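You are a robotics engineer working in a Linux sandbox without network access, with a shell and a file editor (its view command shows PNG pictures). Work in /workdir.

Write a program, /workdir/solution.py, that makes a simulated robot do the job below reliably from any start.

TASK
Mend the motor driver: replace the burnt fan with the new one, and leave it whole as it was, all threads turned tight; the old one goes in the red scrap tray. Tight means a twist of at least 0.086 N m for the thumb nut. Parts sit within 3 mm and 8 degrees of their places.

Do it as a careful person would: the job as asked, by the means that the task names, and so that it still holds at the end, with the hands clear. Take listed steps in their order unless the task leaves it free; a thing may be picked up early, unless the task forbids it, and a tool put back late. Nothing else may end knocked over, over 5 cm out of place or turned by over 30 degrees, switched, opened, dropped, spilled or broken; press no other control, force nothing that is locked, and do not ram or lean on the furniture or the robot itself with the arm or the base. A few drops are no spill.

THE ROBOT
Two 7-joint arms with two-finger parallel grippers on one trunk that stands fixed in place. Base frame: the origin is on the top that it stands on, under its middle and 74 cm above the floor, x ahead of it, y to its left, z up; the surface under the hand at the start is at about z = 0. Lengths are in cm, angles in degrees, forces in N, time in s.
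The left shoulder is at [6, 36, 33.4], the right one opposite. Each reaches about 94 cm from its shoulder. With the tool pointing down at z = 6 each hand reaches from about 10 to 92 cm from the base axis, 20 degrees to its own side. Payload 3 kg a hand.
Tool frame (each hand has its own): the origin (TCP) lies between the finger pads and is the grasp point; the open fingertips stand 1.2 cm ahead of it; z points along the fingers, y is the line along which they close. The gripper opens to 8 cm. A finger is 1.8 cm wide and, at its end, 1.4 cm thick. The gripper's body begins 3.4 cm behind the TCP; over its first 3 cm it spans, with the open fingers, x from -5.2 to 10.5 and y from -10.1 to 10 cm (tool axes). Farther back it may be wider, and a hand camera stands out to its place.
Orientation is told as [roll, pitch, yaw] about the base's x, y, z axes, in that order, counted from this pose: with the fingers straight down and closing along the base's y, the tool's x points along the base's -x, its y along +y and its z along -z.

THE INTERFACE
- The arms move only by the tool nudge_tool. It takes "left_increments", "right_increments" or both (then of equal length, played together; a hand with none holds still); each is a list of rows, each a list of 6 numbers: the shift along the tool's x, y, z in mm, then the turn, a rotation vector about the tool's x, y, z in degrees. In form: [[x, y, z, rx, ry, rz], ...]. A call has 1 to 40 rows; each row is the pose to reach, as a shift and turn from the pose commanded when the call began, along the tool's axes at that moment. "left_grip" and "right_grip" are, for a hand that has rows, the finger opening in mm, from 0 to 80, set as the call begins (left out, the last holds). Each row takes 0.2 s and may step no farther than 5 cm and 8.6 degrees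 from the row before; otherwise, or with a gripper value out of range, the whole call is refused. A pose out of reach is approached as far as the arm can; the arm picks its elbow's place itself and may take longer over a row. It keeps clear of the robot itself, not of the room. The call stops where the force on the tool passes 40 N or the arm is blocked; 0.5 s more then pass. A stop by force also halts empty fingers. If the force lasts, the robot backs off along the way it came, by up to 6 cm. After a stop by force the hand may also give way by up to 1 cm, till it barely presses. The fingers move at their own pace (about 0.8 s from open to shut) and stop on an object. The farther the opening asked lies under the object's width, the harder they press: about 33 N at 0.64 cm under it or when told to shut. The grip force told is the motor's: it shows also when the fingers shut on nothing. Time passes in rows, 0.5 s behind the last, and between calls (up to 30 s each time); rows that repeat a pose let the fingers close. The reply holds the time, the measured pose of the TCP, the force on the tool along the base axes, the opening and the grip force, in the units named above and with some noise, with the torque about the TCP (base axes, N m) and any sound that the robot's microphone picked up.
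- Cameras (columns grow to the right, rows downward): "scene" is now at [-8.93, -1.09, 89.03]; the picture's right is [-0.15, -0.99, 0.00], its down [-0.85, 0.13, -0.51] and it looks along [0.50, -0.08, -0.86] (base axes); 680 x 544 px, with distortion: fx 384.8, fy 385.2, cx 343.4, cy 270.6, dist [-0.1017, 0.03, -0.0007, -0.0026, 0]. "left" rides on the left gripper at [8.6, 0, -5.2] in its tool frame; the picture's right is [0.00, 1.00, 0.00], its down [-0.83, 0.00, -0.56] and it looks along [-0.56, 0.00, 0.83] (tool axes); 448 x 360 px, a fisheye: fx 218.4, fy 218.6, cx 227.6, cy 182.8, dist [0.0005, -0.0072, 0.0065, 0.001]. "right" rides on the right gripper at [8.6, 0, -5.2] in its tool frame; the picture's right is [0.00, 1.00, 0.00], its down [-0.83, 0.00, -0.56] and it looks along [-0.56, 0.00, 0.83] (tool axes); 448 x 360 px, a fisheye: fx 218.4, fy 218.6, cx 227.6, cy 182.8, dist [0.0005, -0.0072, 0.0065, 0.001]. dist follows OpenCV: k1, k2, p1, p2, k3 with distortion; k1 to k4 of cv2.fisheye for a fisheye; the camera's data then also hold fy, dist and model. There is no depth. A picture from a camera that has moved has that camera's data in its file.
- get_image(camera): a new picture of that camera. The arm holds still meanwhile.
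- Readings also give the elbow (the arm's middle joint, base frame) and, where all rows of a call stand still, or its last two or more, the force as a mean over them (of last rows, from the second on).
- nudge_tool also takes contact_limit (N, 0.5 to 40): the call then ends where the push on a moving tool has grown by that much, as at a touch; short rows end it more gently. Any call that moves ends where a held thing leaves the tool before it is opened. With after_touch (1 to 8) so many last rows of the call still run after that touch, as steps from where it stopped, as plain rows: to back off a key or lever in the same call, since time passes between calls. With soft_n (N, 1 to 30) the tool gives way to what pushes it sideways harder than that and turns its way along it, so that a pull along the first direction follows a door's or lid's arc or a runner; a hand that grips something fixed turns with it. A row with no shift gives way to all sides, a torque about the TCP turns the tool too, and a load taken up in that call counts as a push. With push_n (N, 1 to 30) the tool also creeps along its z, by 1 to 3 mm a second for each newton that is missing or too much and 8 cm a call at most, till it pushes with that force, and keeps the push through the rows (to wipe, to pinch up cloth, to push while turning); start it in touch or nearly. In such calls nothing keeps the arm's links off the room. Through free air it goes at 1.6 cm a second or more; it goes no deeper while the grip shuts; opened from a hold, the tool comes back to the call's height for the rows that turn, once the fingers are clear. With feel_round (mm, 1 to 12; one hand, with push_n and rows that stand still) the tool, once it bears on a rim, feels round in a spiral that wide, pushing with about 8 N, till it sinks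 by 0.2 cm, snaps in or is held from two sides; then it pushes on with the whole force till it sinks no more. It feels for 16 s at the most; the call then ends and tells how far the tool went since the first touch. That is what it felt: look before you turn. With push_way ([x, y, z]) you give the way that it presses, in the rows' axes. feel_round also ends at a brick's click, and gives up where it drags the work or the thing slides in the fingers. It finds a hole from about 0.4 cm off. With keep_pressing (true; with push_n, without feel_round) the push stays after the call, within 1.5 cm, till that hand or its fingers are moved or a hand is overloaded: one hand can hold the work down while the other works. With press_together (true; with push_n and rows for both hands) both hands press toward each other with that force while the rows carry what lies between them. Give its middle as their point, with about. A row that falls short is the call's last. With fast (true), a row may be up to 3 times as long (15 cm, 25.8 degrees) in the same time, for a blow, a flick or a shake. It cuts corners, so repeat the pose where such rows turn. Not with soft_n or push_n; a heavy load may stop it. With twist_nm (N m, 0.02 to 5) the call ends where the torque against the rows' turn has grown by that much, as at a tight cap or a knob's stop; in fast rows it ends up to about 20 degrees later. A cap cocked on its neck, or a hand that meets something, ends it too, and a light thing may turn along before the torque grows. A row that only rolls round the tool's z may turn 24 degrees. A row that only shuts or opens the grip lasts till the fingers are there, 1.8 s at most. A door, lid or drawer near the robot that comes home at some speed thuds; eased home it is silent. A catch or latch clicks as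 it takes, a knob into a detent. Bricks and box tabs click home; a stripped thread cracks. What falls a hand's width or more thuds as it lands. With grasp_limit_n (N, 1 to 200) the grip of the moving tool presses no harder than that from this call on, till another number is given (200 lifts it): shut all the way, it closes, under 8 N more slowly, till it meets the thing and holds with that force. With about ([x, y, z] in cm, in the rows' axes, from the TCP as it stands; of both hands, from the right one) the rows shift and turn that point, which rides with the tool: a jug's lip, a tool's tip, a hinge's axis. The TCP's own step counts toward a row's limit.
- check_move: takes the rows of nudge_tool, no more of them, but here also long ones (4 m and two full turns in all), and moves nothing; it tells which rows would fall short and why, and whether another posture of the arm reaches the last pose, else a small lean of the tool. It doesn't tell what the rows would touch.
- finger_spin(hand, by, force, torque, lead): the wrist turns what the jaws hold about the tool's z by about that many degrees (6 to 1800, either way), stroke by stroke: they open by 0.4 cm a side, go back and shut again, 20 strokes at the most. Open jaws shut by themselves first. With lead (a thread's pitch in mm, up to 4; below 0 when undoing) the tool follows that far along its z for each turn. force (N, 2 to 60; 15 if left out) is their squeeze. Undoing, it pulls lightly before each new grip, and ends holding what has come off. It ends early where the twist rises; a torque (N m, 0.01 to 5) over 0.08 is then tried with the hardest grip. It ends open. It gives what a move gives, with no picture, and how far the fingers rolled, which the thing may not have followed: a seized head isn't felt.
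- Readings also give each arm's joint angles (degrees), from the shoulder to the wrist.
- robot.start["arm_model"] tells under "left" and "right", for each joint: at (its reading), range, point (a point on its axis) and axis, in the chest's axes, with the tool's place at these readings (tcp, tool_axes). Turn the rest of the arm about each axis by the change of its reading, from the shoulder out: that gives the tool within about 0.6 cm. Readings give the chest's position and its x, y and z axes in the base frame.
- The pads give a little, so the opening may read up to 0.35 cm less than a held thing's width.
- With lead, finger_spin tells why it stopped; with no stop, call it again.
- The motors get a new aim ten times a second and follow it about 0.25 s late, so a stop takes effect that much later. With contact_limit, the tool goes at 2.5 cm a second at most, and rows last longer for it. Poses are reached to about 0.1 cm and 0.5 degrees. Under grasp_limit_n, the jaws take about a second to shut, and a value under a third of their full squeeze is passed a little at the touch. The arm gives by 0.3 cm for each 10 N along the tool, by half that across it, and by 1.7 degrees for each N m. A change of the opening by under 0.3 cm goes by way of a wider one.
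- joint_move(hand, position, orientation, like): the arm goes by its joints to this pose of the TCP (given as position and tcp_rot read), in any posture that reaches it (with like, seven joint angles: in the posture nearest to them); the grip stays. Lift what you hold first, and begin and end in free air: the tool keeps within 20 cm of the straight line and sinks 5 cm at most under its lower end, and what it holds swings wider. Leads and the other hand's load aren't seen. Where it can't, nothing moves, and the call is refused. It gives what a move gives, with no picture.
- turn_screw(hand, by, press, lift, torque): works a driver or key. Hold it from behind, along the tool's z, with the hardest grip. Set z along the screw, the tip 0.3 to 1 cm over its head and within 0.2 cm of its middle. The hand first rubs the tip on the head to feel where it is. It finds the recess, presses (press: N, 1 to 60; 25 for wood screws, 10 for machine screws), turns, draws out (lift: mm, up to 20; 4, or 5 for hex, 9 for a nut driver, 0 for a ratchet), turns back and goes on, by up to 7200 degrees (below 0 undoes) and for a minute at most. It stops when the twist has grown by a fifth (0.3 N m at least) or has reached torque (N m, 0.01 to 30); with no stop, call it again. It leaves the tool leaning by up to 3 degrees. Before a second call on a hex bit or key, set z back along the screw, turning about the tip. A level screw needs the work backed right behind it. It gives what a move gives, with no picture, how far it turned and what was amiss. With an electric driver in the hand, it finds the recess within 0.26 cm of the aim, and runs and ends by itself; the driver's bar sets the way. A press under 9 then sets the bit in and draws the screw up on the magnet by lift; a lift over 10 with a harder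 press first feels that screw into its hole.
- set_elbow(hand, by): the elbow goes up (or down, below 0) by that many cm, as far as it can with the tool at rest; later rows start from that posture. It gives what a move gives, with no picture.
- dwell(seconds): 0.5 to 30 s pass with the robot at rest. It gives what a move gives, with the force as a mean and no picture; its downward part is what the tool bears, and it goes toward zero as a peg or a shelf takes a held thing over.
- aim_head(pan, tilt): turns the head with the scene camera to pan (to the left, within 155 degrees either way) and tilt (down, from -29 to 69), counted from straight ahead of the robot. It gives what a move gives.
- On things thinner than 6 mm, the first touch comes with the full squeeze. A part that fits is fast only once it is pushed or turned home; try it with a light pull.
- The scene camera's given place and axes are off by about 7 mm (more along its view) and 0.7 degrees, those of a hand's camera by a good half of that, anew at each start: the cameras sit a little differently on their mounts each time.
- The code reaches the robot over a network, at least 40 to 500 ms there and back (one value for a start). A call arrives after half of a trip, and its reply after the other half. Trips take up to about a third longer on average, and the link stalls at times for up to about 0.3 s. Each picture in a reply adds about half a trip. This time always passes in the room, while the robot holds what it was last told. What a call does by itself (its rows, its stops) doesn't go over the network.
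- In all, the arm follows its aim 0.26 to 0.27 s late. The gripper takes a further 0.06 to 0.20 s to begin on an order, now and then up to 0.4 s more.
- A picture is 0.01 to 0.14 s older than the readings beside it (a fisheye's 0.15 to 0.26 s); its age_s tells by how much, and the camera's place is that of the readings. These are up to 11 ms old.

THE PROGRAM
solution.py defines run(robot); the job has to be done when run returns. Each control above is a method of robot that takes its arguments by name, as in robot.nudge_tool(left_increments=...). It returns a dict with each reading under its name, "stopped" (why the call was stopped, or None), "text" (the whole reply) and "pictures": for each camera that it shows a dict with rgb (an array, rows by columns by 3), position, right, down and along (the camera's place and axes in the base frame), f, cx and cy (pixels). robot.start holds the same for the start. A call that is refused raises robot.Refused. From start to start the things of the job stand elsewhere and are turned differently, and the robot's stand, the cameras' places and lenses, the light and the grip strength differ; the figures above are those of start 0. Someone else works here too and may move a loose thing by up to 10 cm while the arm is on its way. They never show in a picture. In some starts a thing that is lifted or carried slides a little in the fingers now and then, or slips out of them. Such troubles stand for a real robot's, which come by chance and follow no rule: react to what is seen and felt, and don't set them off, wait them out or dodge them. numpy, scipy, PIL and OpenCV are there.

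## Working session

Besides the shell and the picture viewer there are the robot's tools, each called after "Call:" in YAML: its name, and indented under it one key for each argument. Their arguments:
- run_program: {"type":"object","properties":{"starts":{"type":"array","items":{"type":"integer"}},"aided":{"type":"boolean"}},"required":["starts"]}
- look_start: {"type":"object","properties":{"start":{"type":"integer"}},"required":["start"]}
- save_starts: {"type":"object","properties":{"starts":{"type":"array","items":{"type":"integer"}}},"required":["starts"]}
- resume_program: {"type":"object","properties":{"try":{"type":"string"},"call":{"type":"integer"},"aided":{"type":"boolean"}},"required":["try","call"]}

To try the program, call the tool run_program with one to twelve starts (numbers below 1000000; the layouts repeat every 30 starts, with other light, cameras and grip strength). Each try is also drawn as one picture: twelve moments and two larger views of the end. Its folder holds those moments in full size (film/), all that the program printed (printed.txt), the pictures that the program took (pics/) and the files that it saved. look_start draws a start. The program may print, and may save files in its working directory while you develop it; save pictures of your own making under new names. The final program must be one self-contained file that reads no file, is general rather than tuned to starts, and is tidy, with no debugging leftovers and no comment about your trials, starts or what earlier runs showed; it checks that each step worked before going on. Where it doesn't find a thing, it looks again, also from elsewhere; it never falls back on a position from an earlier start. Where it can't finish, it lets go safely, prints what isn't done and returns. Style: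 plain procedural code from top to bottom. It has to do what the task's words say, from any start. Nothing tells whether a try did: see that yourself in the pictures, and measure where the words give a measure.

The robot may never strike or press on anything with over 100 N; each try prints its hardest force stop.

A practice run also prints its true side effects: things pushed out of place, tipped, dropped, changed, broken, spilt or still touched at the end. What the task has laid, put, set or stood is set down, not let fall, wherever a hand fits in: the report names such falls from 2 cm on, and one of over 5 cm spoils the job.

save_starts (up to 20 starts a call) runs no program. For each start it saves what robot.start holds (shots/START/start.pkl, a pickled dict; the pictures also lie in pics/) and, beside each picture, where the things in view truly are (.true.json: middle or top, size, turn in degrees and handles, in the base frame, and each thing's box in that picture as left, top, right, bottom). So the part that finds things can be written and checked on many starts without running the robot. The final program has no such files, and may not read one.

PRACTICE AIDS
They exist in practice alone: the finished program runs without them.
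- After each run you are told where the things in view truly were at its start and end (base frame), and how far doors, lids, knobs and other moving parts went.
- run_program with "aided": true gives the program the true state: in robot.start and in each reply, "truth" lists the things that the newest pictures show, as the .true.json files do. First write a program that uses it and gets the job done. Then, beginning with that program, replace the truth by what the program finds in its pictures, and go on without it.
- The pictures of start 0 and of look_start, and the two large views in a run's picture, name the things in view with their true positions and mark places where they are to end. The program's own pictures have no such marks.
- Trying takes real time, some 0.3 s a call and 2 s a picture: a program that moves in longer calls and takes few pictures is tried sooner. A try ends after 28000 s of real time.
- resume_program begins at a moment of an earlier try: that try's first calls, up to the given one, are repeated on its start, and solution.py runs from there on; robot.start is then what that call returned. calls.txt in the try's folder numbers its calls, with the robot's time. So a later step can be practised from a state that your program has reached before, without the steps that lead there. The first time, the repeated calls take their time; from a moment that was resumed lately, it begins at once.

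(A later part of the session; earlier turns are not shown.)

```bash
cd /workdir; ls runs | grep 035; for s in 303 304 306 311 329; do echo == $s; grep -n "passed its limit\|SLIDING\|DRAG\|LET FALL" runs/035_start$s/printed.txt | cut -c1-220; done
```

```text
035_start300
035_start301
035_start302
035_start303
035_start304
035_start305
035_start306
035_start307
035_start311
035_start329
== 303
191:   568   LET FALL
277:   672    SLIDING new fan lean 30 shift in hand [-1.3 -4.8] from [39.3  7.3  1. ] to [36.8 11.7  1. ]
281:   691     DRAG 17 at [36.91,11.76,3.5,-135.2,29.9,0.0] j3 -4 gap 0.02 F[-0.6, -0.8, 3.8] T-0.02 
344:   782    SLIDING filter lean 30 shift in hand [ 1.3 -4.8] from [40.  -8.   0.5] to [40.  -3.   0.5]
348:   803     DRAG 17 at [41.62,-3.48,2.38,165.0,30.2,-0.1] j3 -3 gap 0.01 F[0.1, -1.2, 4.9] T-0.04 
411:   895    SLIDING guard lean 30 shift in hand [-3.5 -3.5] from [16.1  6.   0.4] to [16.1 11.   0.4]
415:   914     DRAG 17 at [16.19,11.13,2.1,-135.1,29.8,-0.4] j3 -3 gap 0.02 F[0.1, -1.3, 3.4] T0.0 
540:  1108    SLIDING far nut lean -0 shift in hand [-1.3  4.8] from [42.4 17.9  0.7] to [41.1 22.7  0.7]
544:  1128     DRAG 17 at [41.98,19.21,2.63,0.0,-0.1,-0.2] j3 0 gap 0.00 F[0.2, 0.6, 0.2] T-0.01 stops so far: 1, the hardest at 40 N / stopped in row 7 (left hand): the force on the tool passed its limit at 40 N (the re
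718:  1454    SLIDING near nut lean 15 shift in hand [4.8 1.3] from [36.  -1.9  0.7] to [40.8 -0.6  0.7]
722:  1474     DRAG 17 at [40.21,-0.67,1.42,-0.1,14.7,-0.1] j3 1 gap 0.00 F[-0.4, -0.2, -0.1] T-0.02 stops so far: 1, the hardest at 40 N
== 304
191:   593   LET FALL
262:   682    SLIDING new fan lean 7 shift in hand [ 3.4 12.6] from [32.1 18.6  1. ] to [35.5 31.1  1. ]
266:   709     DRAG 40 at [34.62,31.15,3.32,0.1,7.6,0.2] j3 -6 gap 0.00 F[0.5, -1.1, 4.9] T-0.01 
330:   813    SLIDING filter lean 22 shift in hand [ 2.5 -4.3] from [ 12.1 -10.    0.5] to [  9.6 -14.3   0.5]
334:   834     DRAG 17 at [9.39,-14.13,2.22,-60.0,22.4,-0.2] j3 3 gap 0.00 F[1.0, 1.1, 3.8] T0.0 
397:   928    SLIDING guard lean 22 shift in hand [-0.  5.] from [ 33.9 -12.    0.5] to [ 35.2 -16.8   0.5]
401:   949     DRAG 17 at [35.51,-16.8,2.07,-165.0,22.8,0.0] j3 -0 gap 0.00 F[0.3, 1.7, 4.2] T0.04 
464:  1040    SLIDING far nut lean -15 shift in hand [0. 5.] from [22.  -7.9  0.7] to [17.2 -9.2  0.7]
468:  1058     DRAG 17 at [17.07,-8.73,2.8,105.1,-15.0,-0.1] j3 6 gap 0.00 F[0.9, 0.2, 3.3] T0.02 
549:  1320    SLIDING near nut lean -0 shift in hand [ 4.3 -2.5] from [30.2 -6.   0.7] to [34.5 -8.5  0.7]
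553:  1336     DRAG 17 at [30.35,-6.28,2.66,0.3,0.0,0.0] j3 -0 gap 0.02 F[0.8, 0.5, -0.4] T0.0 stops so far: 1, the hardest at 40 N / stopped in row 3 (left hand): the force on the tool passed its limit at 40 N (the read
== 306
191:   596   LET FALL
261:   690    SLIDING new fan lean 38 shift in hand [4.8 1.3] from [14.2 18.9  1. ] to [14.2 13.9  1. ]
265:   713     DRAG 17 at [14.24,14.04,3.5,-105.3,37.6,-0.2] j3 2 gap 0.03 F[0.1, -0.4, 0.3] T0.04 
384:   910    SLIDING filter lean 22 shift in hand [ 2.5 -4.3] from [ 36.  -18.    0.4] to [ 38.5 -22.4   0.4]
388:   932     DRAG 17 at [38.13,-22.33,2.2,0.1,22.6,-0.0] j3 2 gap 0.00 F[-1.2, 1.3, 3.9] T0.0 
450:  1025    SLIDING guard lean 15 shift in hand [-0. -5.] from [16.  -3.6  0.4] to [16.  -8.6  0.4]
522:  1157    SLIDING far nut lean -0 shift in hand [ 1.3 -4.8] from [ 36.  -10.1   0.7] to [ 37.3 -14.9   0.7]
526:  1174     DRAG 17 at [36.49,-11.56,2.61,-0.2,0.0,0.1] j3 1 gap 0.00 F[0.2, 0.1, 1.1] T-0.01 stops so far: 1, the hardest at 40 N / stopped in row 7 (left hand): the force on the tool passed its limit at 40 N (the re
641:  1438    SLIDING near nut lean 30 shift in hand [-1.6 -5.8] from [36.   4.   0.7] to [36.  10.   0.7]
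645:  1457     DRAG 20 at [36.34,10.97,1.81,-164.9,29.9,0.1] j3 -6 gap 0.02 F[0.1, -0.7, -1.0] T0.0 stops so far: 1, the hardest at 40 N
== 311
192:   570   LET FALL
281:   696    SLIDING new fan lean 0 shift in hand [-5.7 -5.7] from [ 9.  20.6  1. ] to [13.  13.7  1. ]
285:   719     DRAG 27 at [12.55,12.27,3.23,75.1,0.0,0.0] j3 17 gap 0.00 F[-1.6, 0.7, 3.9] T0.02 
386:   886    SLIDING filter lean -0 shift in hand [ 5. -0.] from [ 36.  -20.1   0.4] to [ 41.  -20.1   0.4]
459:  1022    SLIDING guard lean 30 shift in hand [ 3.5 -3.5] from [16.1  4.   0.4] to [16.1  9.   0.4]
463:  1043     DRAG 17 at [17.28,9.89,2.39,135.1,30.1,0.3] j3 7 gap 0.00 F[-0.4, -0.6, 2.6] T0.01 
565:  1202    SLIDING far nut lean 22 shift in hand [-2.5  4.3] from [16.  -4.   0.7] to [16.  -9.   0.7]
569:  1221     DRAG 17 at [16.29,-9.12,2.86,150.3,22.5,-0.2] j3 14 gap 0.00 F[0.5, 1.9, 3.5] T0.02 
648:  1470    SLIDING near nut lean -0 shift in hand [ 1.3 -4.8] from [ 36.1 -12.    0.7] to [ 37.4 -16.8   0.7]
652:  1488     DRAG 17 at [36.46,-13.16,2.62,0.2,0.0,0.1] j3 1 gap 0.00 F[0.7, -0.3, 1.6] T-0.01 stops so far: 1, the hardest at 40 N / stopped in row 6 (left hand): the force on the tool passed its limit at 40 N (the re
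== 329
194:   573   LET FALL
274:   667    SLIDING new fan lean 38 shift in hand [5.8 1.6] from [16.  21.6  1. ] to [19.  16.4  1. ]
278:   686     DRAG 20 at [19.06,16.36,3.5,-75.0,37.6,-0.0] j3 2 gap 0.01 F[-0.9, 0.4, 5.2] T0.02 
396:   862    SLIDING filter lean 30 shift in hand [ 3.5 -3.5] from [32.1 -4.   0.5] to [28.5 -7.6  0.5]
400:   882     DRAG 17 at [28.54,-7.43,2.25,-90.0,29.8,0.0] j3 4 gap 0.00 F[0.5, 1.0, 3.5] T-0.02 
462:   974    SLIDING guard lean -15 shift in hand [-4.3  2.5] from [22.  -2.   0.4] to [18.5 -5.5  0.4]
466:   997     DRAG 17 at [18.62,-5.05,2.01,75.0,-15.0,-0.1] j3 20 gap 0.00 F[1.3, 0.1, 4.3] T-0.01 
527:  1090    SLIDING far nut lean 30 shift in hand [-1.3  4.8] from [40.  -0.   0.7] to [40.  -5.   0.7]
531:  1107     DRAG 17 at [40.25,-5.61,1.52,164.8,29.9,-0.3] j3 4 gap 0.03 F[0.4, -0.8, 0.1] T0.02 stops so far: 1, the hardest at 40 N / stopped in row 17 (left hand): the force on the tool passed its limit at 40 N (the
703:  1433    SLIDING near nut lean 15 shift in hand [-1.3  4.8] from [22.   6.   0.7] to [20.7 10.9  0.7]
707:  1452     DRAG 17 at [19.8,10.83,1.58,0.0,14.7,0.0] j3 12 gap 0.00 F[-0.8, 0.6, -0.3] T0.02 stops so far: 1, the hardest at 40 N
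```

```bash
cd /workdir; cat dev/x_slide.py; wc -l src/*.py; cat src/5_job.py
```

```text
# ================= forced slides, and a fall of the burnt fan into the tray
class _Over(BaseException): pass
_slid = set(); _rng = [None]; _lean = {}; _fell = []
_bg = best_grip
def best_grip(name, refused):
    if name not in _slid and name != 'burnt fan': return None
    return _bg(name, refused)
_bs = best_slide; _reaches = reaches; _fs = free_shifts
def best_slide(name, refused):
    global reaches, free_shifts
    if name not in _slid and name != 'burnt fan':
        least = _lean.setdefault(name, _rng[0].choice([0, 14, 22, 29]))
        reaches = lambda hand, goal: tilt_of(goal) >= least and _reaches(hand, goal)
        free_shifts = lambda name: [s for s in _fs(name) if apart(s, frame()) > 4.5]
        try: return _bs(name, refused)
        except Setback: pass
        finally: reaches, free_shifts = _reaches, _fs
    return _bs(name, refused)
_sl = slide
def slide(robot, hand, name, goal, shift):
    _slid.add(name); _p('SLIDING', name, 'lean %.0f' % pitch_of(goal), 'shift in hand', (shift[:3, 3] @ frame(yaw=yaw_of(goal))[:3, :3]).round(1)[:2], 'from', centre_of(name, places[name]).round(1), 'to', centre_of(name, shift @ places[name]).round(1))
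    _sl(robot, hand, name, goal, shift)
_hr = hover_for_rest
def hover_for_rest(robot):
    pose = _hr(robot)
    if held['name'] == 'burnt fan' and not _fell:
        _fell.append(1); hand = held['hand']
        glide(robot, hand, frame(*_rng[0].uniform(-2.3, 2.3, 2)) @ hand_pose(hand))
        _p('LET FALL'); robot.nudge_tool(**{hand + '_increments': [[0] * 6] * 2, hand + '_grip': 60.0})
        readings[hand + '_finger_gap'] = 0; check_hold(robot)
    return pose
_ch = check_hold
def check_hold(robot):
    if readings['time_s'] > 2500: raise _Over
    _ch(robot)
_run0 = _run
def _run(robot):
    _rng[0] = np.random.default_rng(int(abs(sum(robot.start['left_position'])) * 100))
    try: _run0(robot)
    except _Over: print('OVER')
  252 src/1_head.py
  210 src/2_vision.py
  333 src/3_room.py
  364 src/4_look.py
  567 src/5_job.py
 1726 total
# ---------------------------------------------------------------- handling the parts

# How a hand comes at a free part: its pose in the part's frame, its opening and, if it only slides the part, the shift.
Approach = collections.namedtuple("Approach", "hand grip opening shift")


def level_grip(name):
    """The hand's pose on an upright part, with the fingertips just above the part's underside."""
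    return frame(z=1.7 if name in FANS else 1.45 if name in STUDS else 1.4)


def grips(name, pose):
    """Ways to take a part from above: cost, the hand's pose in the part's frame, and the opening to come with."""
    nut, core = name in STUDS, HEIGHT[name] - (1.0 if name in FANS else 0.45)
    depth, points = level_grip(name)[2, 3] - core, hand_points(WIDTH[name] + 0.6)
    leeway = 0.45 if nut else HEIGHT[name] + 0.85 - core - depth   # by how much the grip may be less deep
    leans = range(-180, 180, 5 if tilt_of(pose) > 20 else 15)
    for yaw, lean in itertools.product(range(0, 360, 15 if nut else 90), leans):
        if tilt_of(pose @ frame(yaw=yaw, pitch=lean)) > 38:
            continue
        beside_plug = name in FANS and yaw % 180 != 0
        left_over = max(0, lean - 53, -lean - 35)   # the tilt that the part will keep when it is set down
        onto_plug = name in FANS and left_over > 30 and frame(yaw=yaw, pitch=lean)[0, 2] > 0.01
        effort = abs(lean) / 7.5 + left_over / 2.5 + 2 * beside_plug + 6 * onto_plug + 0.3 * (not nut and yaw != 0)
        for along, off_pad in itertools.product((-2, 2) if beside_plug else (0,), (0, -0.45, 0.45) if nut else (0,)):
            deep = frame(z=core, yaw=yaw) @ frame(x=along, pitch=lean) @ frame(x=off_pad, z=depth)
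            least = max(0, -0.03 - clearance(apply(pose @ deep, points))) / (pose @ deep)[2, 2]
            for back in np.arange(least, leeway, 0.27):
                grip, cost = deep @ frame(z=back), effort + 2 * abs(off_pad) + (8 if nut else 1.5) * back
                if distances(apply(grip, points), blocks_of(name, frame())).min() > 0.15:
                    yield cost, grip, WIDTH[name] + 1.2
                    yield cost + 0.5, grip, WIDTH[name] + 0.6


def fit_to_mount(name, hand, grip):
    """Whether a part that is held with this grip can go on the studs."""
    return hand == "left" and tilt_of(grip) < 6 and (name in STUDS or reaches(hand, seat(name) @ grip))


def hand_room(goal, opening, blocks):
    """The room that the open hand has round itself at this pose."""
    points = apply(goal, hand_points(opening))
    return distances(points, blocks).min() if clearance(points) > -0.1 else -1


def is_among(hand, goal, refused, turn):
    return any(arm == hand and turn_between(goal, tried) < turn and apart(goal, tried) < 2 for arm, tried in refused)


def best_grip(name, refused):
    """Hand, grip and opening for a part that lies free, or None; a grip that fits for mounting it is preferred."""
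    pose, blocks, options = places[name], obstacles(name), []
    mountable = [yaw for yaw in (0, 90, 180, 270) if fit_to_mount(name, "left", frame(yaw=yaw) @ level_grip(name))]
    for cost, grip, opening in grips(name, pose):
        room = hand_room(pose @ grip, opening, blocks)
        if room > 0.1:
            cost += 4 * max(0, 0.8 - room) + abs(yaw_of(pose @ grip)) / 900
            direct = tilt_of(grip) < 6 and (name in STUDS or round(yaw_of(grip)) % 360 in mountable)
            options += [(cost + 6 * (not direct), "left", grip, opening), (cost + 9, "right", grip, opening)]
    unreachable = list(refused)
    for _, hand, grip, opening in sorted(options, key=lambda option: option[0]):
        goal = pose @ grip
        if not is_among(hand, goal, unreachable, 7):
            if reaches(hand, goal) and hand_room(hover_over(goal), opening, blocks) > 0.8:
                return Approach(hand, grip, opening, None)
            unreachable.append((hand, goal))
    return None


def free_shifts(name):
    """Straight shifts along which a free part meets nothing; short ones that end with room for a grip come first."""
    pose, blocks, body, options = places[name], obstacles(name), robot_body(), []
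    points = apply(pose, part_points(name))
    least, floor = min(0.3, distances(points, blocks).min() - 0.05), floor_under(points).min()
    turns = range(0, 360, 45) if name in STUDS else (0, 180) if name in FANS else (0, 90, 180, 270)
    for bearing in range(0, 360, 15):
        for length in range(1, 16):
            shift = frame(*apply(frame(yaw=bearing), [length, 0, 0]))
            middle, shifted = centre_of(name, shift @ pose), apply(shift, points)
            if distances(shifted, blocks).min() < least or floor_under(shifted).min() != floor:
                break
            if length > 1 and ((TABLE[0] < middle[:2]) & (middle[:2] < TABLE[1])).all():
                goals = [frame(*middle[:2], floor, yaw_of(pose) + turn) @ level_grip(name) for turn in turns]
                room = max(hand_room(goal, WIDTH[name] + 1.2, blocks) for goal in goals)
                options.append((length - 5 * min(room, 2) - 2 * min(distances(middle, body), 14), shift))
    return [shift for _, shift in sorted(options, key=lambda option: option[0])]


def best_slide(name, refused):
    """Hand, touch and shift with which the shut fingertips, pressed on a free part's top, can slide it elsewhere."""
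    pose, blocks, touches = places[name], obstacles(name), []
    top = np.r_[centre_of(name, pose)[:2], apply(pose, part_points(name))[:, 2].max()]
    offsets = lattice([0, -1, 1], [0, -1, 1]) * ((0.4, 0.9) if name in STUDS else 1.5 * (abs(tilt_of(pose) - 90) > 60))

    def has_room(goal):
        return hand_room(goal, 0, blocks) > 0.1 and hand_room(hover_over(goal), 0, blocks) > 0.6

    for lean, yaw in itertools.product(np.arange(-30, 46, 7.5), range(0, 360, 15)):
        edge = frame(pitch=lean) @ frame(-0.9 * np.sign(lean), 0, 1.2)
        goals = [frame(*top, yaw) @ frame(*offset) @ edge for offset in offsets]
        rooms = np.minimum([hand_room(goal, 0, blocks) for goal in goals], 1.5) - 0.15 * norm(offsets, axis=1)
        goal, cost = goals[rooms.argmax()], abs(lean) / 12 - 3 * rooms.max()
        touches += [(cost + 2 * (hand == "right"), hand, goal) for hand in PARKED
                    if has_room(goal) and not is_among(hand, goal, refused, 20) and reaches(hand, goal)]
    for shift, (_, hand, goal) in itertools.product(free_shifts(name), sorted(touches, key=lambda touch: touch[0])):
        if all(has_room(passed) for passed in np.linspace(shift @ goal, goal, 6)) and reaches(hand, shift @ goal):
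            return Approach(hand, inv(pose) @ goal, 0, shift)
    raise Setback(f"no hand reaches the {name}")


def reaches(hand, goal):
    """Whether the arm reaches this pose, and the one above it, with its elbow in the same place."""
    low = posture(hand, goal)
    high = None if low is None else posture(hand, hover_over(goal))
    return high is not None and abs(high[2] - low[2]) < 30


def hover_over(goal):
    return at_height(goal, max(HOVER, goal[2, 3] + 3.5))


def take_hold(hand, name, pose, grip):
    """Note the part, last seen at pose, as held; the fingers have centred it and turned it square."""
    off = inv(hand_pose(hand)) @ pose @ grip
    inside = frame(off[0, 3], 0, off[2, 3], pitch=pitch_of(off)) @ inv(grip)
    held.update(name=name, hand=hand, pose=inside @ frame(yaw=yaw_of(grip) * (name in STUDS)), refused=[])


def follow_slide(pic):
    """Measure anew how the held part sits between the fingers, if its top is turned to the camera."""
    tool, shape = hand_pose(held["hand"]), shape_in(pic, held["name"])
    known = tool @ held["pose"]
    if apply(inv(known), pic["place"][:3, 3])[2] < HEIGHT[held["name"]] + 1.5:
        return
    spots = apply(tool, lattice(steps(1.6, 0.1), [0], steps(0.8, 0.1)) + held["pose"][:3, 3])
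    turns = [unshifted(tool @ frame(pitch=pitch) @ held["pose"]) for pitch in steps(32, 4)]
    starts = [known] + [best_pose(pic, shape, spots, choice, 0.1) for choice in ([unshifted(known)], turns)]
    poses = [fitted(pic, shape, start, (0.3, 0.2, 0.2, 1, 3, 3), (3, 2, 1.5)) for start in starts]
    doubts = [min(0.07 * norm((pose - known)[:3, 3]) + 0.014 * turn_between(pose, known), 0.28) for pose in poses]
    pose = poses[np.argmax([score(pic, shape, pose) - doubt for pose, doubt in zip(poses, doubts)])]
    if turn_between(pose, known) < 2.5:
        pose = fitted(pic, shape, frame(*pose[:3, 3]) @ unshifted(known), (0.2, 0.2, 0.2, 0, 0, 0), (2, 1.5))
    if score(pic, shape, pose) > 0.35:
        held["pose"] = inv(tool) @ pose


def carrying_to(pose):
    """The hand's pose that brings the held part to this pose."""
    return pose @ inv(held["pose"])


def close_on(robot, hand, name, pose, grip):
    set_grip(robot, hand, 0)
    if not -0.35 < finger_gap(hand) - WIDTH[name] < 0.15:
        set_grip(robot, hand, min(finger_gap(hand) + 1.2, 8))
        raise Setback(f"the fingers missed the {name}")
    take_hold(hand, name, pose, grip)


def slide(robot, hand, name, goal, shift):
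    """Set the shut fingertips on a free part and draw it along."""
    leads[name] = places.pop(name)
    if not glide(robot, hand, raised(goal, 0.7), touch=4):
        raise Setback(f"the hand met something over the {name}")
    if not glide(robot, hand, raised(goal, -0.8), 0.08, 2):
        leads[name] = shift @ leads[name]
        nudge(robot, hand, rows_to(hand, shift @ hand_pose(hand), 0.3), push_n=4, push_way=downward(hand))
    rise(robot, hand, hover_over(goal)[2, 3])


def hover_for_grip(robot, name):
    """Bring a hand over the free part, and make sure from there of the part's place and of the grip.

    A part that lies where no hand can grip it is first slid to a better place.
    """
    refused, examined = [], False
    for _ in range(24):
        if name not in places:
            search(robot, name)
            examined = True
        if is_on_studs(name):
            raise Setback(f"the {name} is on the studs")
        hand, grip, opening, _ = best_grip(name, refused) or best_slide(name, refused)
        if hand not in calibrated:
            calibrate(robot, hand)
        park(robot, other(hand))
        goal = places[name] @ grip
        if not travelled(robot, hand, hover_over(goal)):
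            refused.append((hand, goal))
            continue
        set_grip(robot, hand, opening)
        pic = picture(robot, hand)
        for tray in TRAYS.keys() & places.keys():
            if apart(places[tray], goal) < 16:
                tray_seen(pic, tray)
        seen = is_plain(name) and recognised(pic, name)
        if is_plain(name) and not seen and not examined:
            leads[name] = places.pop(name)
            continue
        choice, grip, opening, shift = best_grip(name, refused) or best_slide(name, refused)
        goal = places[name] @ grip
        if choice != hand or apart(goal, hand_pose(hand)) > 1.5 or turn_between(goal, hand_pose(hand)) > 8:
            continue
        if abs(finger_gap(hand) - opening) > 0.3:
            set_grip(robot, hand, opening)
        if not can_glide(robot, hand, goal):
            refused.append((hand, goal))
        elif shift is None:
            return hand, grip, seen
        else:
            slide(robot, hand, name, goal, shift)
    raise Setback(f"no hand gets over the {name}")


def pick_up(robot, name):
    hand, grip, seen = hover_for_grip(robot, name)
    pose = leads[name] = places.pop(name)
    settle(robot, hand, hover_over(pose @ grip))
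    if not glide(robot, hand, raised(pose @ grip, HEIGHT[name] + 0.8)):
        raise Setback(f"the hand met something over the {name}")
    if seen and tilt_of(grip) < 6:
        pic = picture(robot, hand)
        close = fitted(pic, shape_in(pic, name), pose)
        if score(pic, shape_in(pic, name), close) < 0.45 or apart(close, pose) > 0.5:
            raise Setback(f"the {name} has been moved")
        pose = pose @ frame(*(inv(pose) @ close)[:2, 3]) if name in STUDS else close
    settle(robot, hand, raised(pose @ grip, HEIGHT[name] + 0.3))
    if not glide(robot, hand, pose @ grip, 0.3, 4) and hand_pose(hand)[2, 3] > (pose @ grip)[2, 3] + 0.3:
        raise Setback(f"the fingers met something beside the {name}")
    close_on(robot, hand, name, pose, grip)
    if not glide(robot, hand, hover_over(hand_pose(hand)), touch=12):
        let_go(robot)
        raise Setback(f"the {name} is caught")


def most_upright(name):
    """The held part's pose on the table's origin: as upright as may be with the hand off the table."""
    grip, points = inv(held["pose"]), hand_points(WIDTH[name] + 1.2)
    for turn in sorted(range(-180, 180, 2), key=abs):
        pose = unshifted(grip @ frame(pitch=turn) @ held["pose"])
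        heights = apply(pose @ grip, points)[:, 2]
        lift = max(-apply(pose, part_points(name))[:, 2].min(), 0.15 - heights[points[:, 2] < 3].min())
        if heights.min() + lift > 0.14:
            break
    return frame(*-centre_of(name, pose)[:2], lift) @ pose


def in_scrap_tray(name, pose):
    return (np.abs(apply(inv(places["scrap tray"]) @ pose, part_points(name))) < (*TRAYS["scrap tray"][:2], 6)).all()


def resting_places(name):
    """Poses at which the held part could be set down, each with the room to keep round it; the best come first."""
    here, lying, body = hand_pose(held["hand"]) @ held["pose"], most_upright(name), robot_body()
    if name == "burnt fan" and tilt_of(lying) < 1:
        tray, spots = places["scrap tray"], lattice(steps(2, 1), steps(2, 1), [TRAY_FLOOR], range(0, 360, 30))
        poses = [tray @ frame(*spot) @ lying for spot in spots]
        costs = [apart(pose, tray) + turn_between(pose, here) / 100
                 + 2 * max(0, 2.5 - hand_room(carrying_to(pose), WIDTH[name], body)) for pose in poses]
        for index in np.argsort(costs):
            yield poses[index], 0.6
    spots = lattice(np.arange(8, 60, 2), np.arange(-36, 46, 2), [0])
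    leaning, room = tilt_of(lying) > 1, WIDTH[name] / 2 + 2
    spots = spots[(distances(spots + [0, 0, 0.5], obstacles()) > room + 3 * leaning) & (floor_under(spots) == 0)]
    if leaning:   # the hand will lean when it comes for the part again
        spots = spots[distances(spots + [0, 0, 10], blocks_of("leaflet", places["leaflet"])) > 14]
    options = [(spot, yaw) for spot in spots for yaw in range(0, 360, 45)]
    poses = [frame(*spot, yaw_of(places["driver"]) + yaw) @ lying for spot, yaw in options]
    costs = [apart(pose, places["driver"]) + 0.3 * apart(pose, here) + turn_between(pose, here) / 15
             + max(0, 22 - pose[0, 3]) + yaw % 90 / 10 for pose, (_, yaw) in zip(poses, options)]
    for margin, index in itertools.product((1.5, 0.6), np.argsort(costs)):
        yield poses[index], margin


def resting_place(name):
    """The best place where the held part can be set down and, unless it is scrap, be picked up by the left hand."""
    blocks = obstacles()

    def is_handy(hand, goal, margin):
        return is_easy(hand, goal) and hand_room(goal, WIDTH[name] + 1.2, blocks) > margin and reaches(hand, goal)

    for pose, margin in resting_places(name):
        if any(apart(pose, tried) < near and turn_between(pose, tried) < turn for tried, near, turn in held["refused"]):
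            continue
        again = [frame(*pose[:3, 3], yaw_of(pose) + yaw) @ level_grip(name) for yaw in (0, 180)]
        if (distances(apply(pose, part_points(name)), blocks).min() > margin
                and is_handy(held["hand"], carrying_to(pose), margin)
                and (in_scrap_tray(name, pose) or any(is_handy("left", goal, margin) for goal in again))):
            return pose
    raise Setback(f"there is no room for the {name}")


def is_easy(hand, goal):
    """Whether the arm is neither folded up nor stretched out at this pose."""
    return 31 < apart(goal @ frame(z=10), frame(*readings["arm_model"][hand]["point"][0])) < 78


def hover_for_rest(robot):
    """Carry the held part over a place that is seen to be free for it; no place is tried twice."""
    name, hand = held["name"], held["hand"]
    for _ in range(10):
        pose = resting_place(name)
        held["refused"].append((pose, 2.5, 20))
        if not (travelled(robot, hand, hover_over(carrying_to(pose))) and can_glide(robot, hand, carrying_to(pose))):
            continue
        pic = picture(robot, hand)
        follow_slide(pic)
        if in_scrap_tray(name, pose):
            before = places["scrap tray"]
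            if not tray_seen(pic, "scrap tray"):
                survey_again(robot, ["scrap tray"])
            elif apart(before, places["scrap tray"]) < 1.5:
                return places["scrap tray"] @ inv(before) @ pose
        elif is_bare(pic, pose):
            return pose
        else:
            held["refused"].append((pose, WIDTH[name] + 1, 360))
    raise Setback(f"no free place is reached with the {name}")


def let_go(robot):
    name, hand = held["name"], held["hand"]
    leads[name] = hand_pose(hand) @ held["pose"]
    held.clear()
    set_grip(robot, hand, WIDTH[name] + 1)
    rise(robot, hand, hover_over(hand_pose(hand))[2, 3])


def put_down(robot):
    """Set the held part down as upright as the grip allows: the burnt fan in the scrap tray, any other on the table."""
    name, hand = held["name"], held["hand"]
    pose = hover_for_rest(robot)
    for height in (3.2 if in_scrap_tray(name, pose) else 2, 0.5):
        clear = glide(robot, hand, raised(carrying_to(pose), height), touch=4)
        if height > 1 or not clear:
            follow_slide(picture(robot, hand))
        if not clear and hand_pose(hand)[2, 3] > carrying_to(pose)[2, 3] + 0.4:
            held["refused"].append((pose, WIDTH[name] + 1, 360))
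            raise Setback(f"the {name} met something on its way down")
    if clear:
        glide(robot, hand, raised(carrying_to(pose), -0.6), 0.08, 2.5)
    let_go(robot)
    if tilt_of(pose) < 1:
        places[name] = pose
        if not recognised(picture(robot, hand), name):
            del places[name]


# ---------------------------------------------------------------- the steps of the job

def reach_onto_stack(robot, name, goal):
    """Bring the open fingers round a part that sits on the driver."""
    set_grip(robot, "left", WIDTH[name] + 1.2)
    travel(robot, "left", at_height(goal, HOVER))
    if not glide(robot, "left", raised(goal, HEIGHT[name] + 0.3)):
        raise Setback(f"the hand met something over the {name}")
    settle(robot, "left", raised(goal, HEIGHT[name] + 0.3))
    if not glide(robot, "left", goal, 0.3, 4):
        raise Setback(f"the fingers met something beside the {name}")


def grip_nut(robot, name):
    set_grip(robot, "left", 0)
    if abs(finger_gap("left") - WIDTH[name]) > 0.3:
        raise Setback(f"the fingers missed the {name}")


def roll_hand(robot, by, step, **options):
    """Roll the left hand clockwise about its own axis; gives the reason if that ended early."""
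    count = int(abs(by) / step) + 1
    return nudge(robot, "left", np.outer(np.arange(1, count + 1) / count, [0, 0, 0, 0, 0, by]), **options)["stopped"]


def spin(robot, way, **options):
    """Turn the nut between the fingers by half turns, clockwise for way 1; gives the reason why that ended."""
    start = hand_pose("left")
    for _ in range(26):
        before = hand_pose("left")
        reason = noted(robot.finger_spin(hand="left", by=180 * way, lead=10 * PITCH * way, **options))["stopped"]
        if reason:
            return reason
        # Half a turn mirrors the hand in the stud's axis, so the stud stands midway between the two places.
        start[:2, 3] = (before[:2, 3] + hand_pose("left")[:2, 3]) / 2
        start[2, 3] = max(start[2, 3] - way * PITCH / 2, stack_top() + 1.35)
        roll_hand(robot, -180 * way, 23)
        swing(robot, "left", start, readings["left_joint angles"])
    return "it turns without end"


def unscrew(robot, name):
    reach_onto_stack(robot, name, seat(name) @ level_grip(name) @ frame(yaw=180))
    grip_nut(robot, name)
    reason = spin(robot, -1, force=35)
    if "come off" not in reason:
        raise Setback(f"the {name} doesn't come off: {reason}")
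    take_hold("left", name, hand_pose("left") @ inv(level_grip(name)), level_grip(name))


def lift_off(robot, name):
    """Take the top part of the stack in the left hand and draw it off the studs."""
    if name in STUDS:
        unscrew(robot, name)
    else:
        reach_onto_stack(robot, name, seat(name) @ level_grip(name))
        close_on(robot, "left", name, seat(name), level_grip(name))
    if not glide(robot, "left", carrying_to(at_height(hand_pose("left") @ held["pose"], STUD_TIP + 1.5)), 0.3, 12):
        raise Setback(f"the {name} sticks on the studs")
    mounted.remove(name)


def is_put_away(name):
    if name == "burnt fan":
        return in_scrap_tray(name, places[name])
    return is_plain(name) and places[name][2, 3] < 0.3


def take_off(robot, name):
    """Take a part off the driver and put it away."""
    if name in mounted and sits_right(robot, name):
        lift_off(robot, name)
    for _ in range(6):
        if not held:
            if name not in places:
                search(robot, name)
            if is_put_away(name) and not (name == "burnt fan" and name in fallen):
                return
            fallen.discard(name)
            pick_up(robot, name)
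        put_down(robot)
    raise Setback(f"the {name} doesn't stay where it is put")


def press(robot, rows, force, **options):
    """Let the hand creep straight down till it pushes with this force; gives the held part's height."""
    nudge(robot, "left", np.zeros((rows, 6)), push_n=force, push_way=downward("left"), **options)
    return (hand_pose("left") @ held["pose"])[2, 3]


def over_studs(name, height):
    """The hand's pose that holds the part this high over the tips of the studs."""
    return carrying_to(at_height(seat(name), STUD_TIP + height))


def fetch(robot, name):
    """Bring the part over the studs in the left hand, in a grip with which it can go on them; gives the view there."""
    for _ in range(6):
        if not held:
            pick_up(robot, name)
        if fit_to_mount(name, held["hand"], inv(held["pose"])) and travelled(robot, "left", over_studs(name, 1.85)):
            pic = picture(robot, "left")
            follow_slide(pic)
            if fit_to_mount(name, "left", inv(held["pose"])):
                return pic
        put_down(robot)
    raise Setback(f"the {name} can't be gripped the right way")


def slip_over_studs(robot, name):
    """Fetch the part and lower it over the studs: a plate down to its seat, a nut to the start of its thread."""
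    pic = fetch(robot, name)
    if score(pic, SHAPES["driver"], fitted(pic, SHAPES["driver"], places["driver"])) < 0.45:
        measure_driver(robot)
        travel(robot, "left", over_studs(name, 1.85))
        follow_slide(picture(robot, "left"))
    settle(robot, "left", over_studs(name, 0.25))
    bottom = STUD_TIP - 0.25 if name in STUDS else SEAT[name] + 0.2
    height = press(robot, 6 + int(3.5 * (STUD_TIP - SEAT[name])), 4)
    if height > STUD_TIP - 0.2:
        height = press(robot, 3, 5, feel_round=3)
    for _ in range(2):
        if bottom < height < STUD_TIP - 0.2:
            height = press(robot, 15, 8)
    if height > bottom:
        glide(robot, "left", at_height(hand_pose("left"), HOVER), 0.3, 15)
        measure_driver(robot)
        raise Setback(f"the {name} doesn't go down on the studs")
    mounted.append(name)


def tighten(robot, name):
    """Run the nut down its thread, and turn it on slowly till it bears the full twist."""
    held.clear()
    reason = spin(robot, 1, force=20, torque=SNUG)
    if "twist" not in reason:
        raise Setback(f"the {name} doesn't turn tight: {reason}")
    roll_hand(robot, wrapped(yaw_of(hand_pose("left")) - yaw_of(places["driver"]) + 90) - 90, 23)
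    grip_nut(robot, name)
    reason = roll_hand(robot, 78, 2, twist_nm=TIGHT) or ""
    set_grip(robot, "left", WIDTH[name] + 1.2)
    if "torque grew" not in reason:
        raise Setback(f"the {name} doesn't bear the twist")
    rise(robot, "left", HOVER)


def put_on(robot, name):
    """Fix a part in its place on the driver."""
    if name not in mounted or not sits_right(robot, name):
        slip_over_studs(robot, name)
    elif name in STUDS:
        reach_onto_stack(robot, name, raised(seat(name) @ level_grip(name), 0.2))
        grip_nut(robot, name)
    if name in STUDS:
        tighten(robot, name)
    elif held:
        let_go(robot)
    if not sits_right(robot, name):
        raise Setback(f"the {name} doesn't sit right")


def leave(robot, name):
    """Take the hands out of the work."""
    for hand in PARKED:
        park(robot, hand)


JOB = [(locate, "driver"),
       *((take_off, name) for name in ("near nut", "far nut", "guard", "filter", "burnt fan")),
       *((put_on, name) for name in ("new fan", "filter", "guard", "far nut", "near nut")),
       (leave, "driver")]


def back_off(robot):
    """Lift the hands out of the work; only a part that is free stays in the fingers."""
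    if held and held["name"] in mounted:
        held.clear()
    for hand in PARKED:
        if hand_pose(hand)[2, 3] < HOVER - 0.3:
            if held.get("hand") != hand and readings[hand + "_finger_force"] > 3:
                set_grip(robot, hand, min(finger_gap(hand) + 1.2, 8))
            rise(robot, hand, HOVER)


def carried_out(robot, step, name):
    """Do a step of the job, beginning it again after each setback; tells whether it got done."""
    for attempt in range(7):
        try:
            if attempt:
                back_off(robot)
            step(robot, name)
            return True
        except Setback as setback:
            print(f"Setback: {setback}.")
    return False


def give_up(robot, name):
    """Set down what is held, if need be straight below the hand."""
    if held:
        try:
            put_down(robot)
        except Setback:
            if held:
                glide(robot, held["hand"], at_height(hand_pose(held["hand"]), 0), touch=3)
                let_go(robot)
    leave(robot, name)


def run(robot):
    noted(robot.start)
    mounted[:] = ["burnt fan", "filter", "guard", *STUDS]
    first_look(robot)
    for index, (step, name) in enumerate(JOB):
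        if not carried_out(robot, step, name):
            carried_out(robot, give_up, name)
            print("Not done:", ", ".join(f"{step.__name__} the {name}".replace("_", " ") for step, name in JOB[index:]))
            return
    print("The driver is mended.")
```

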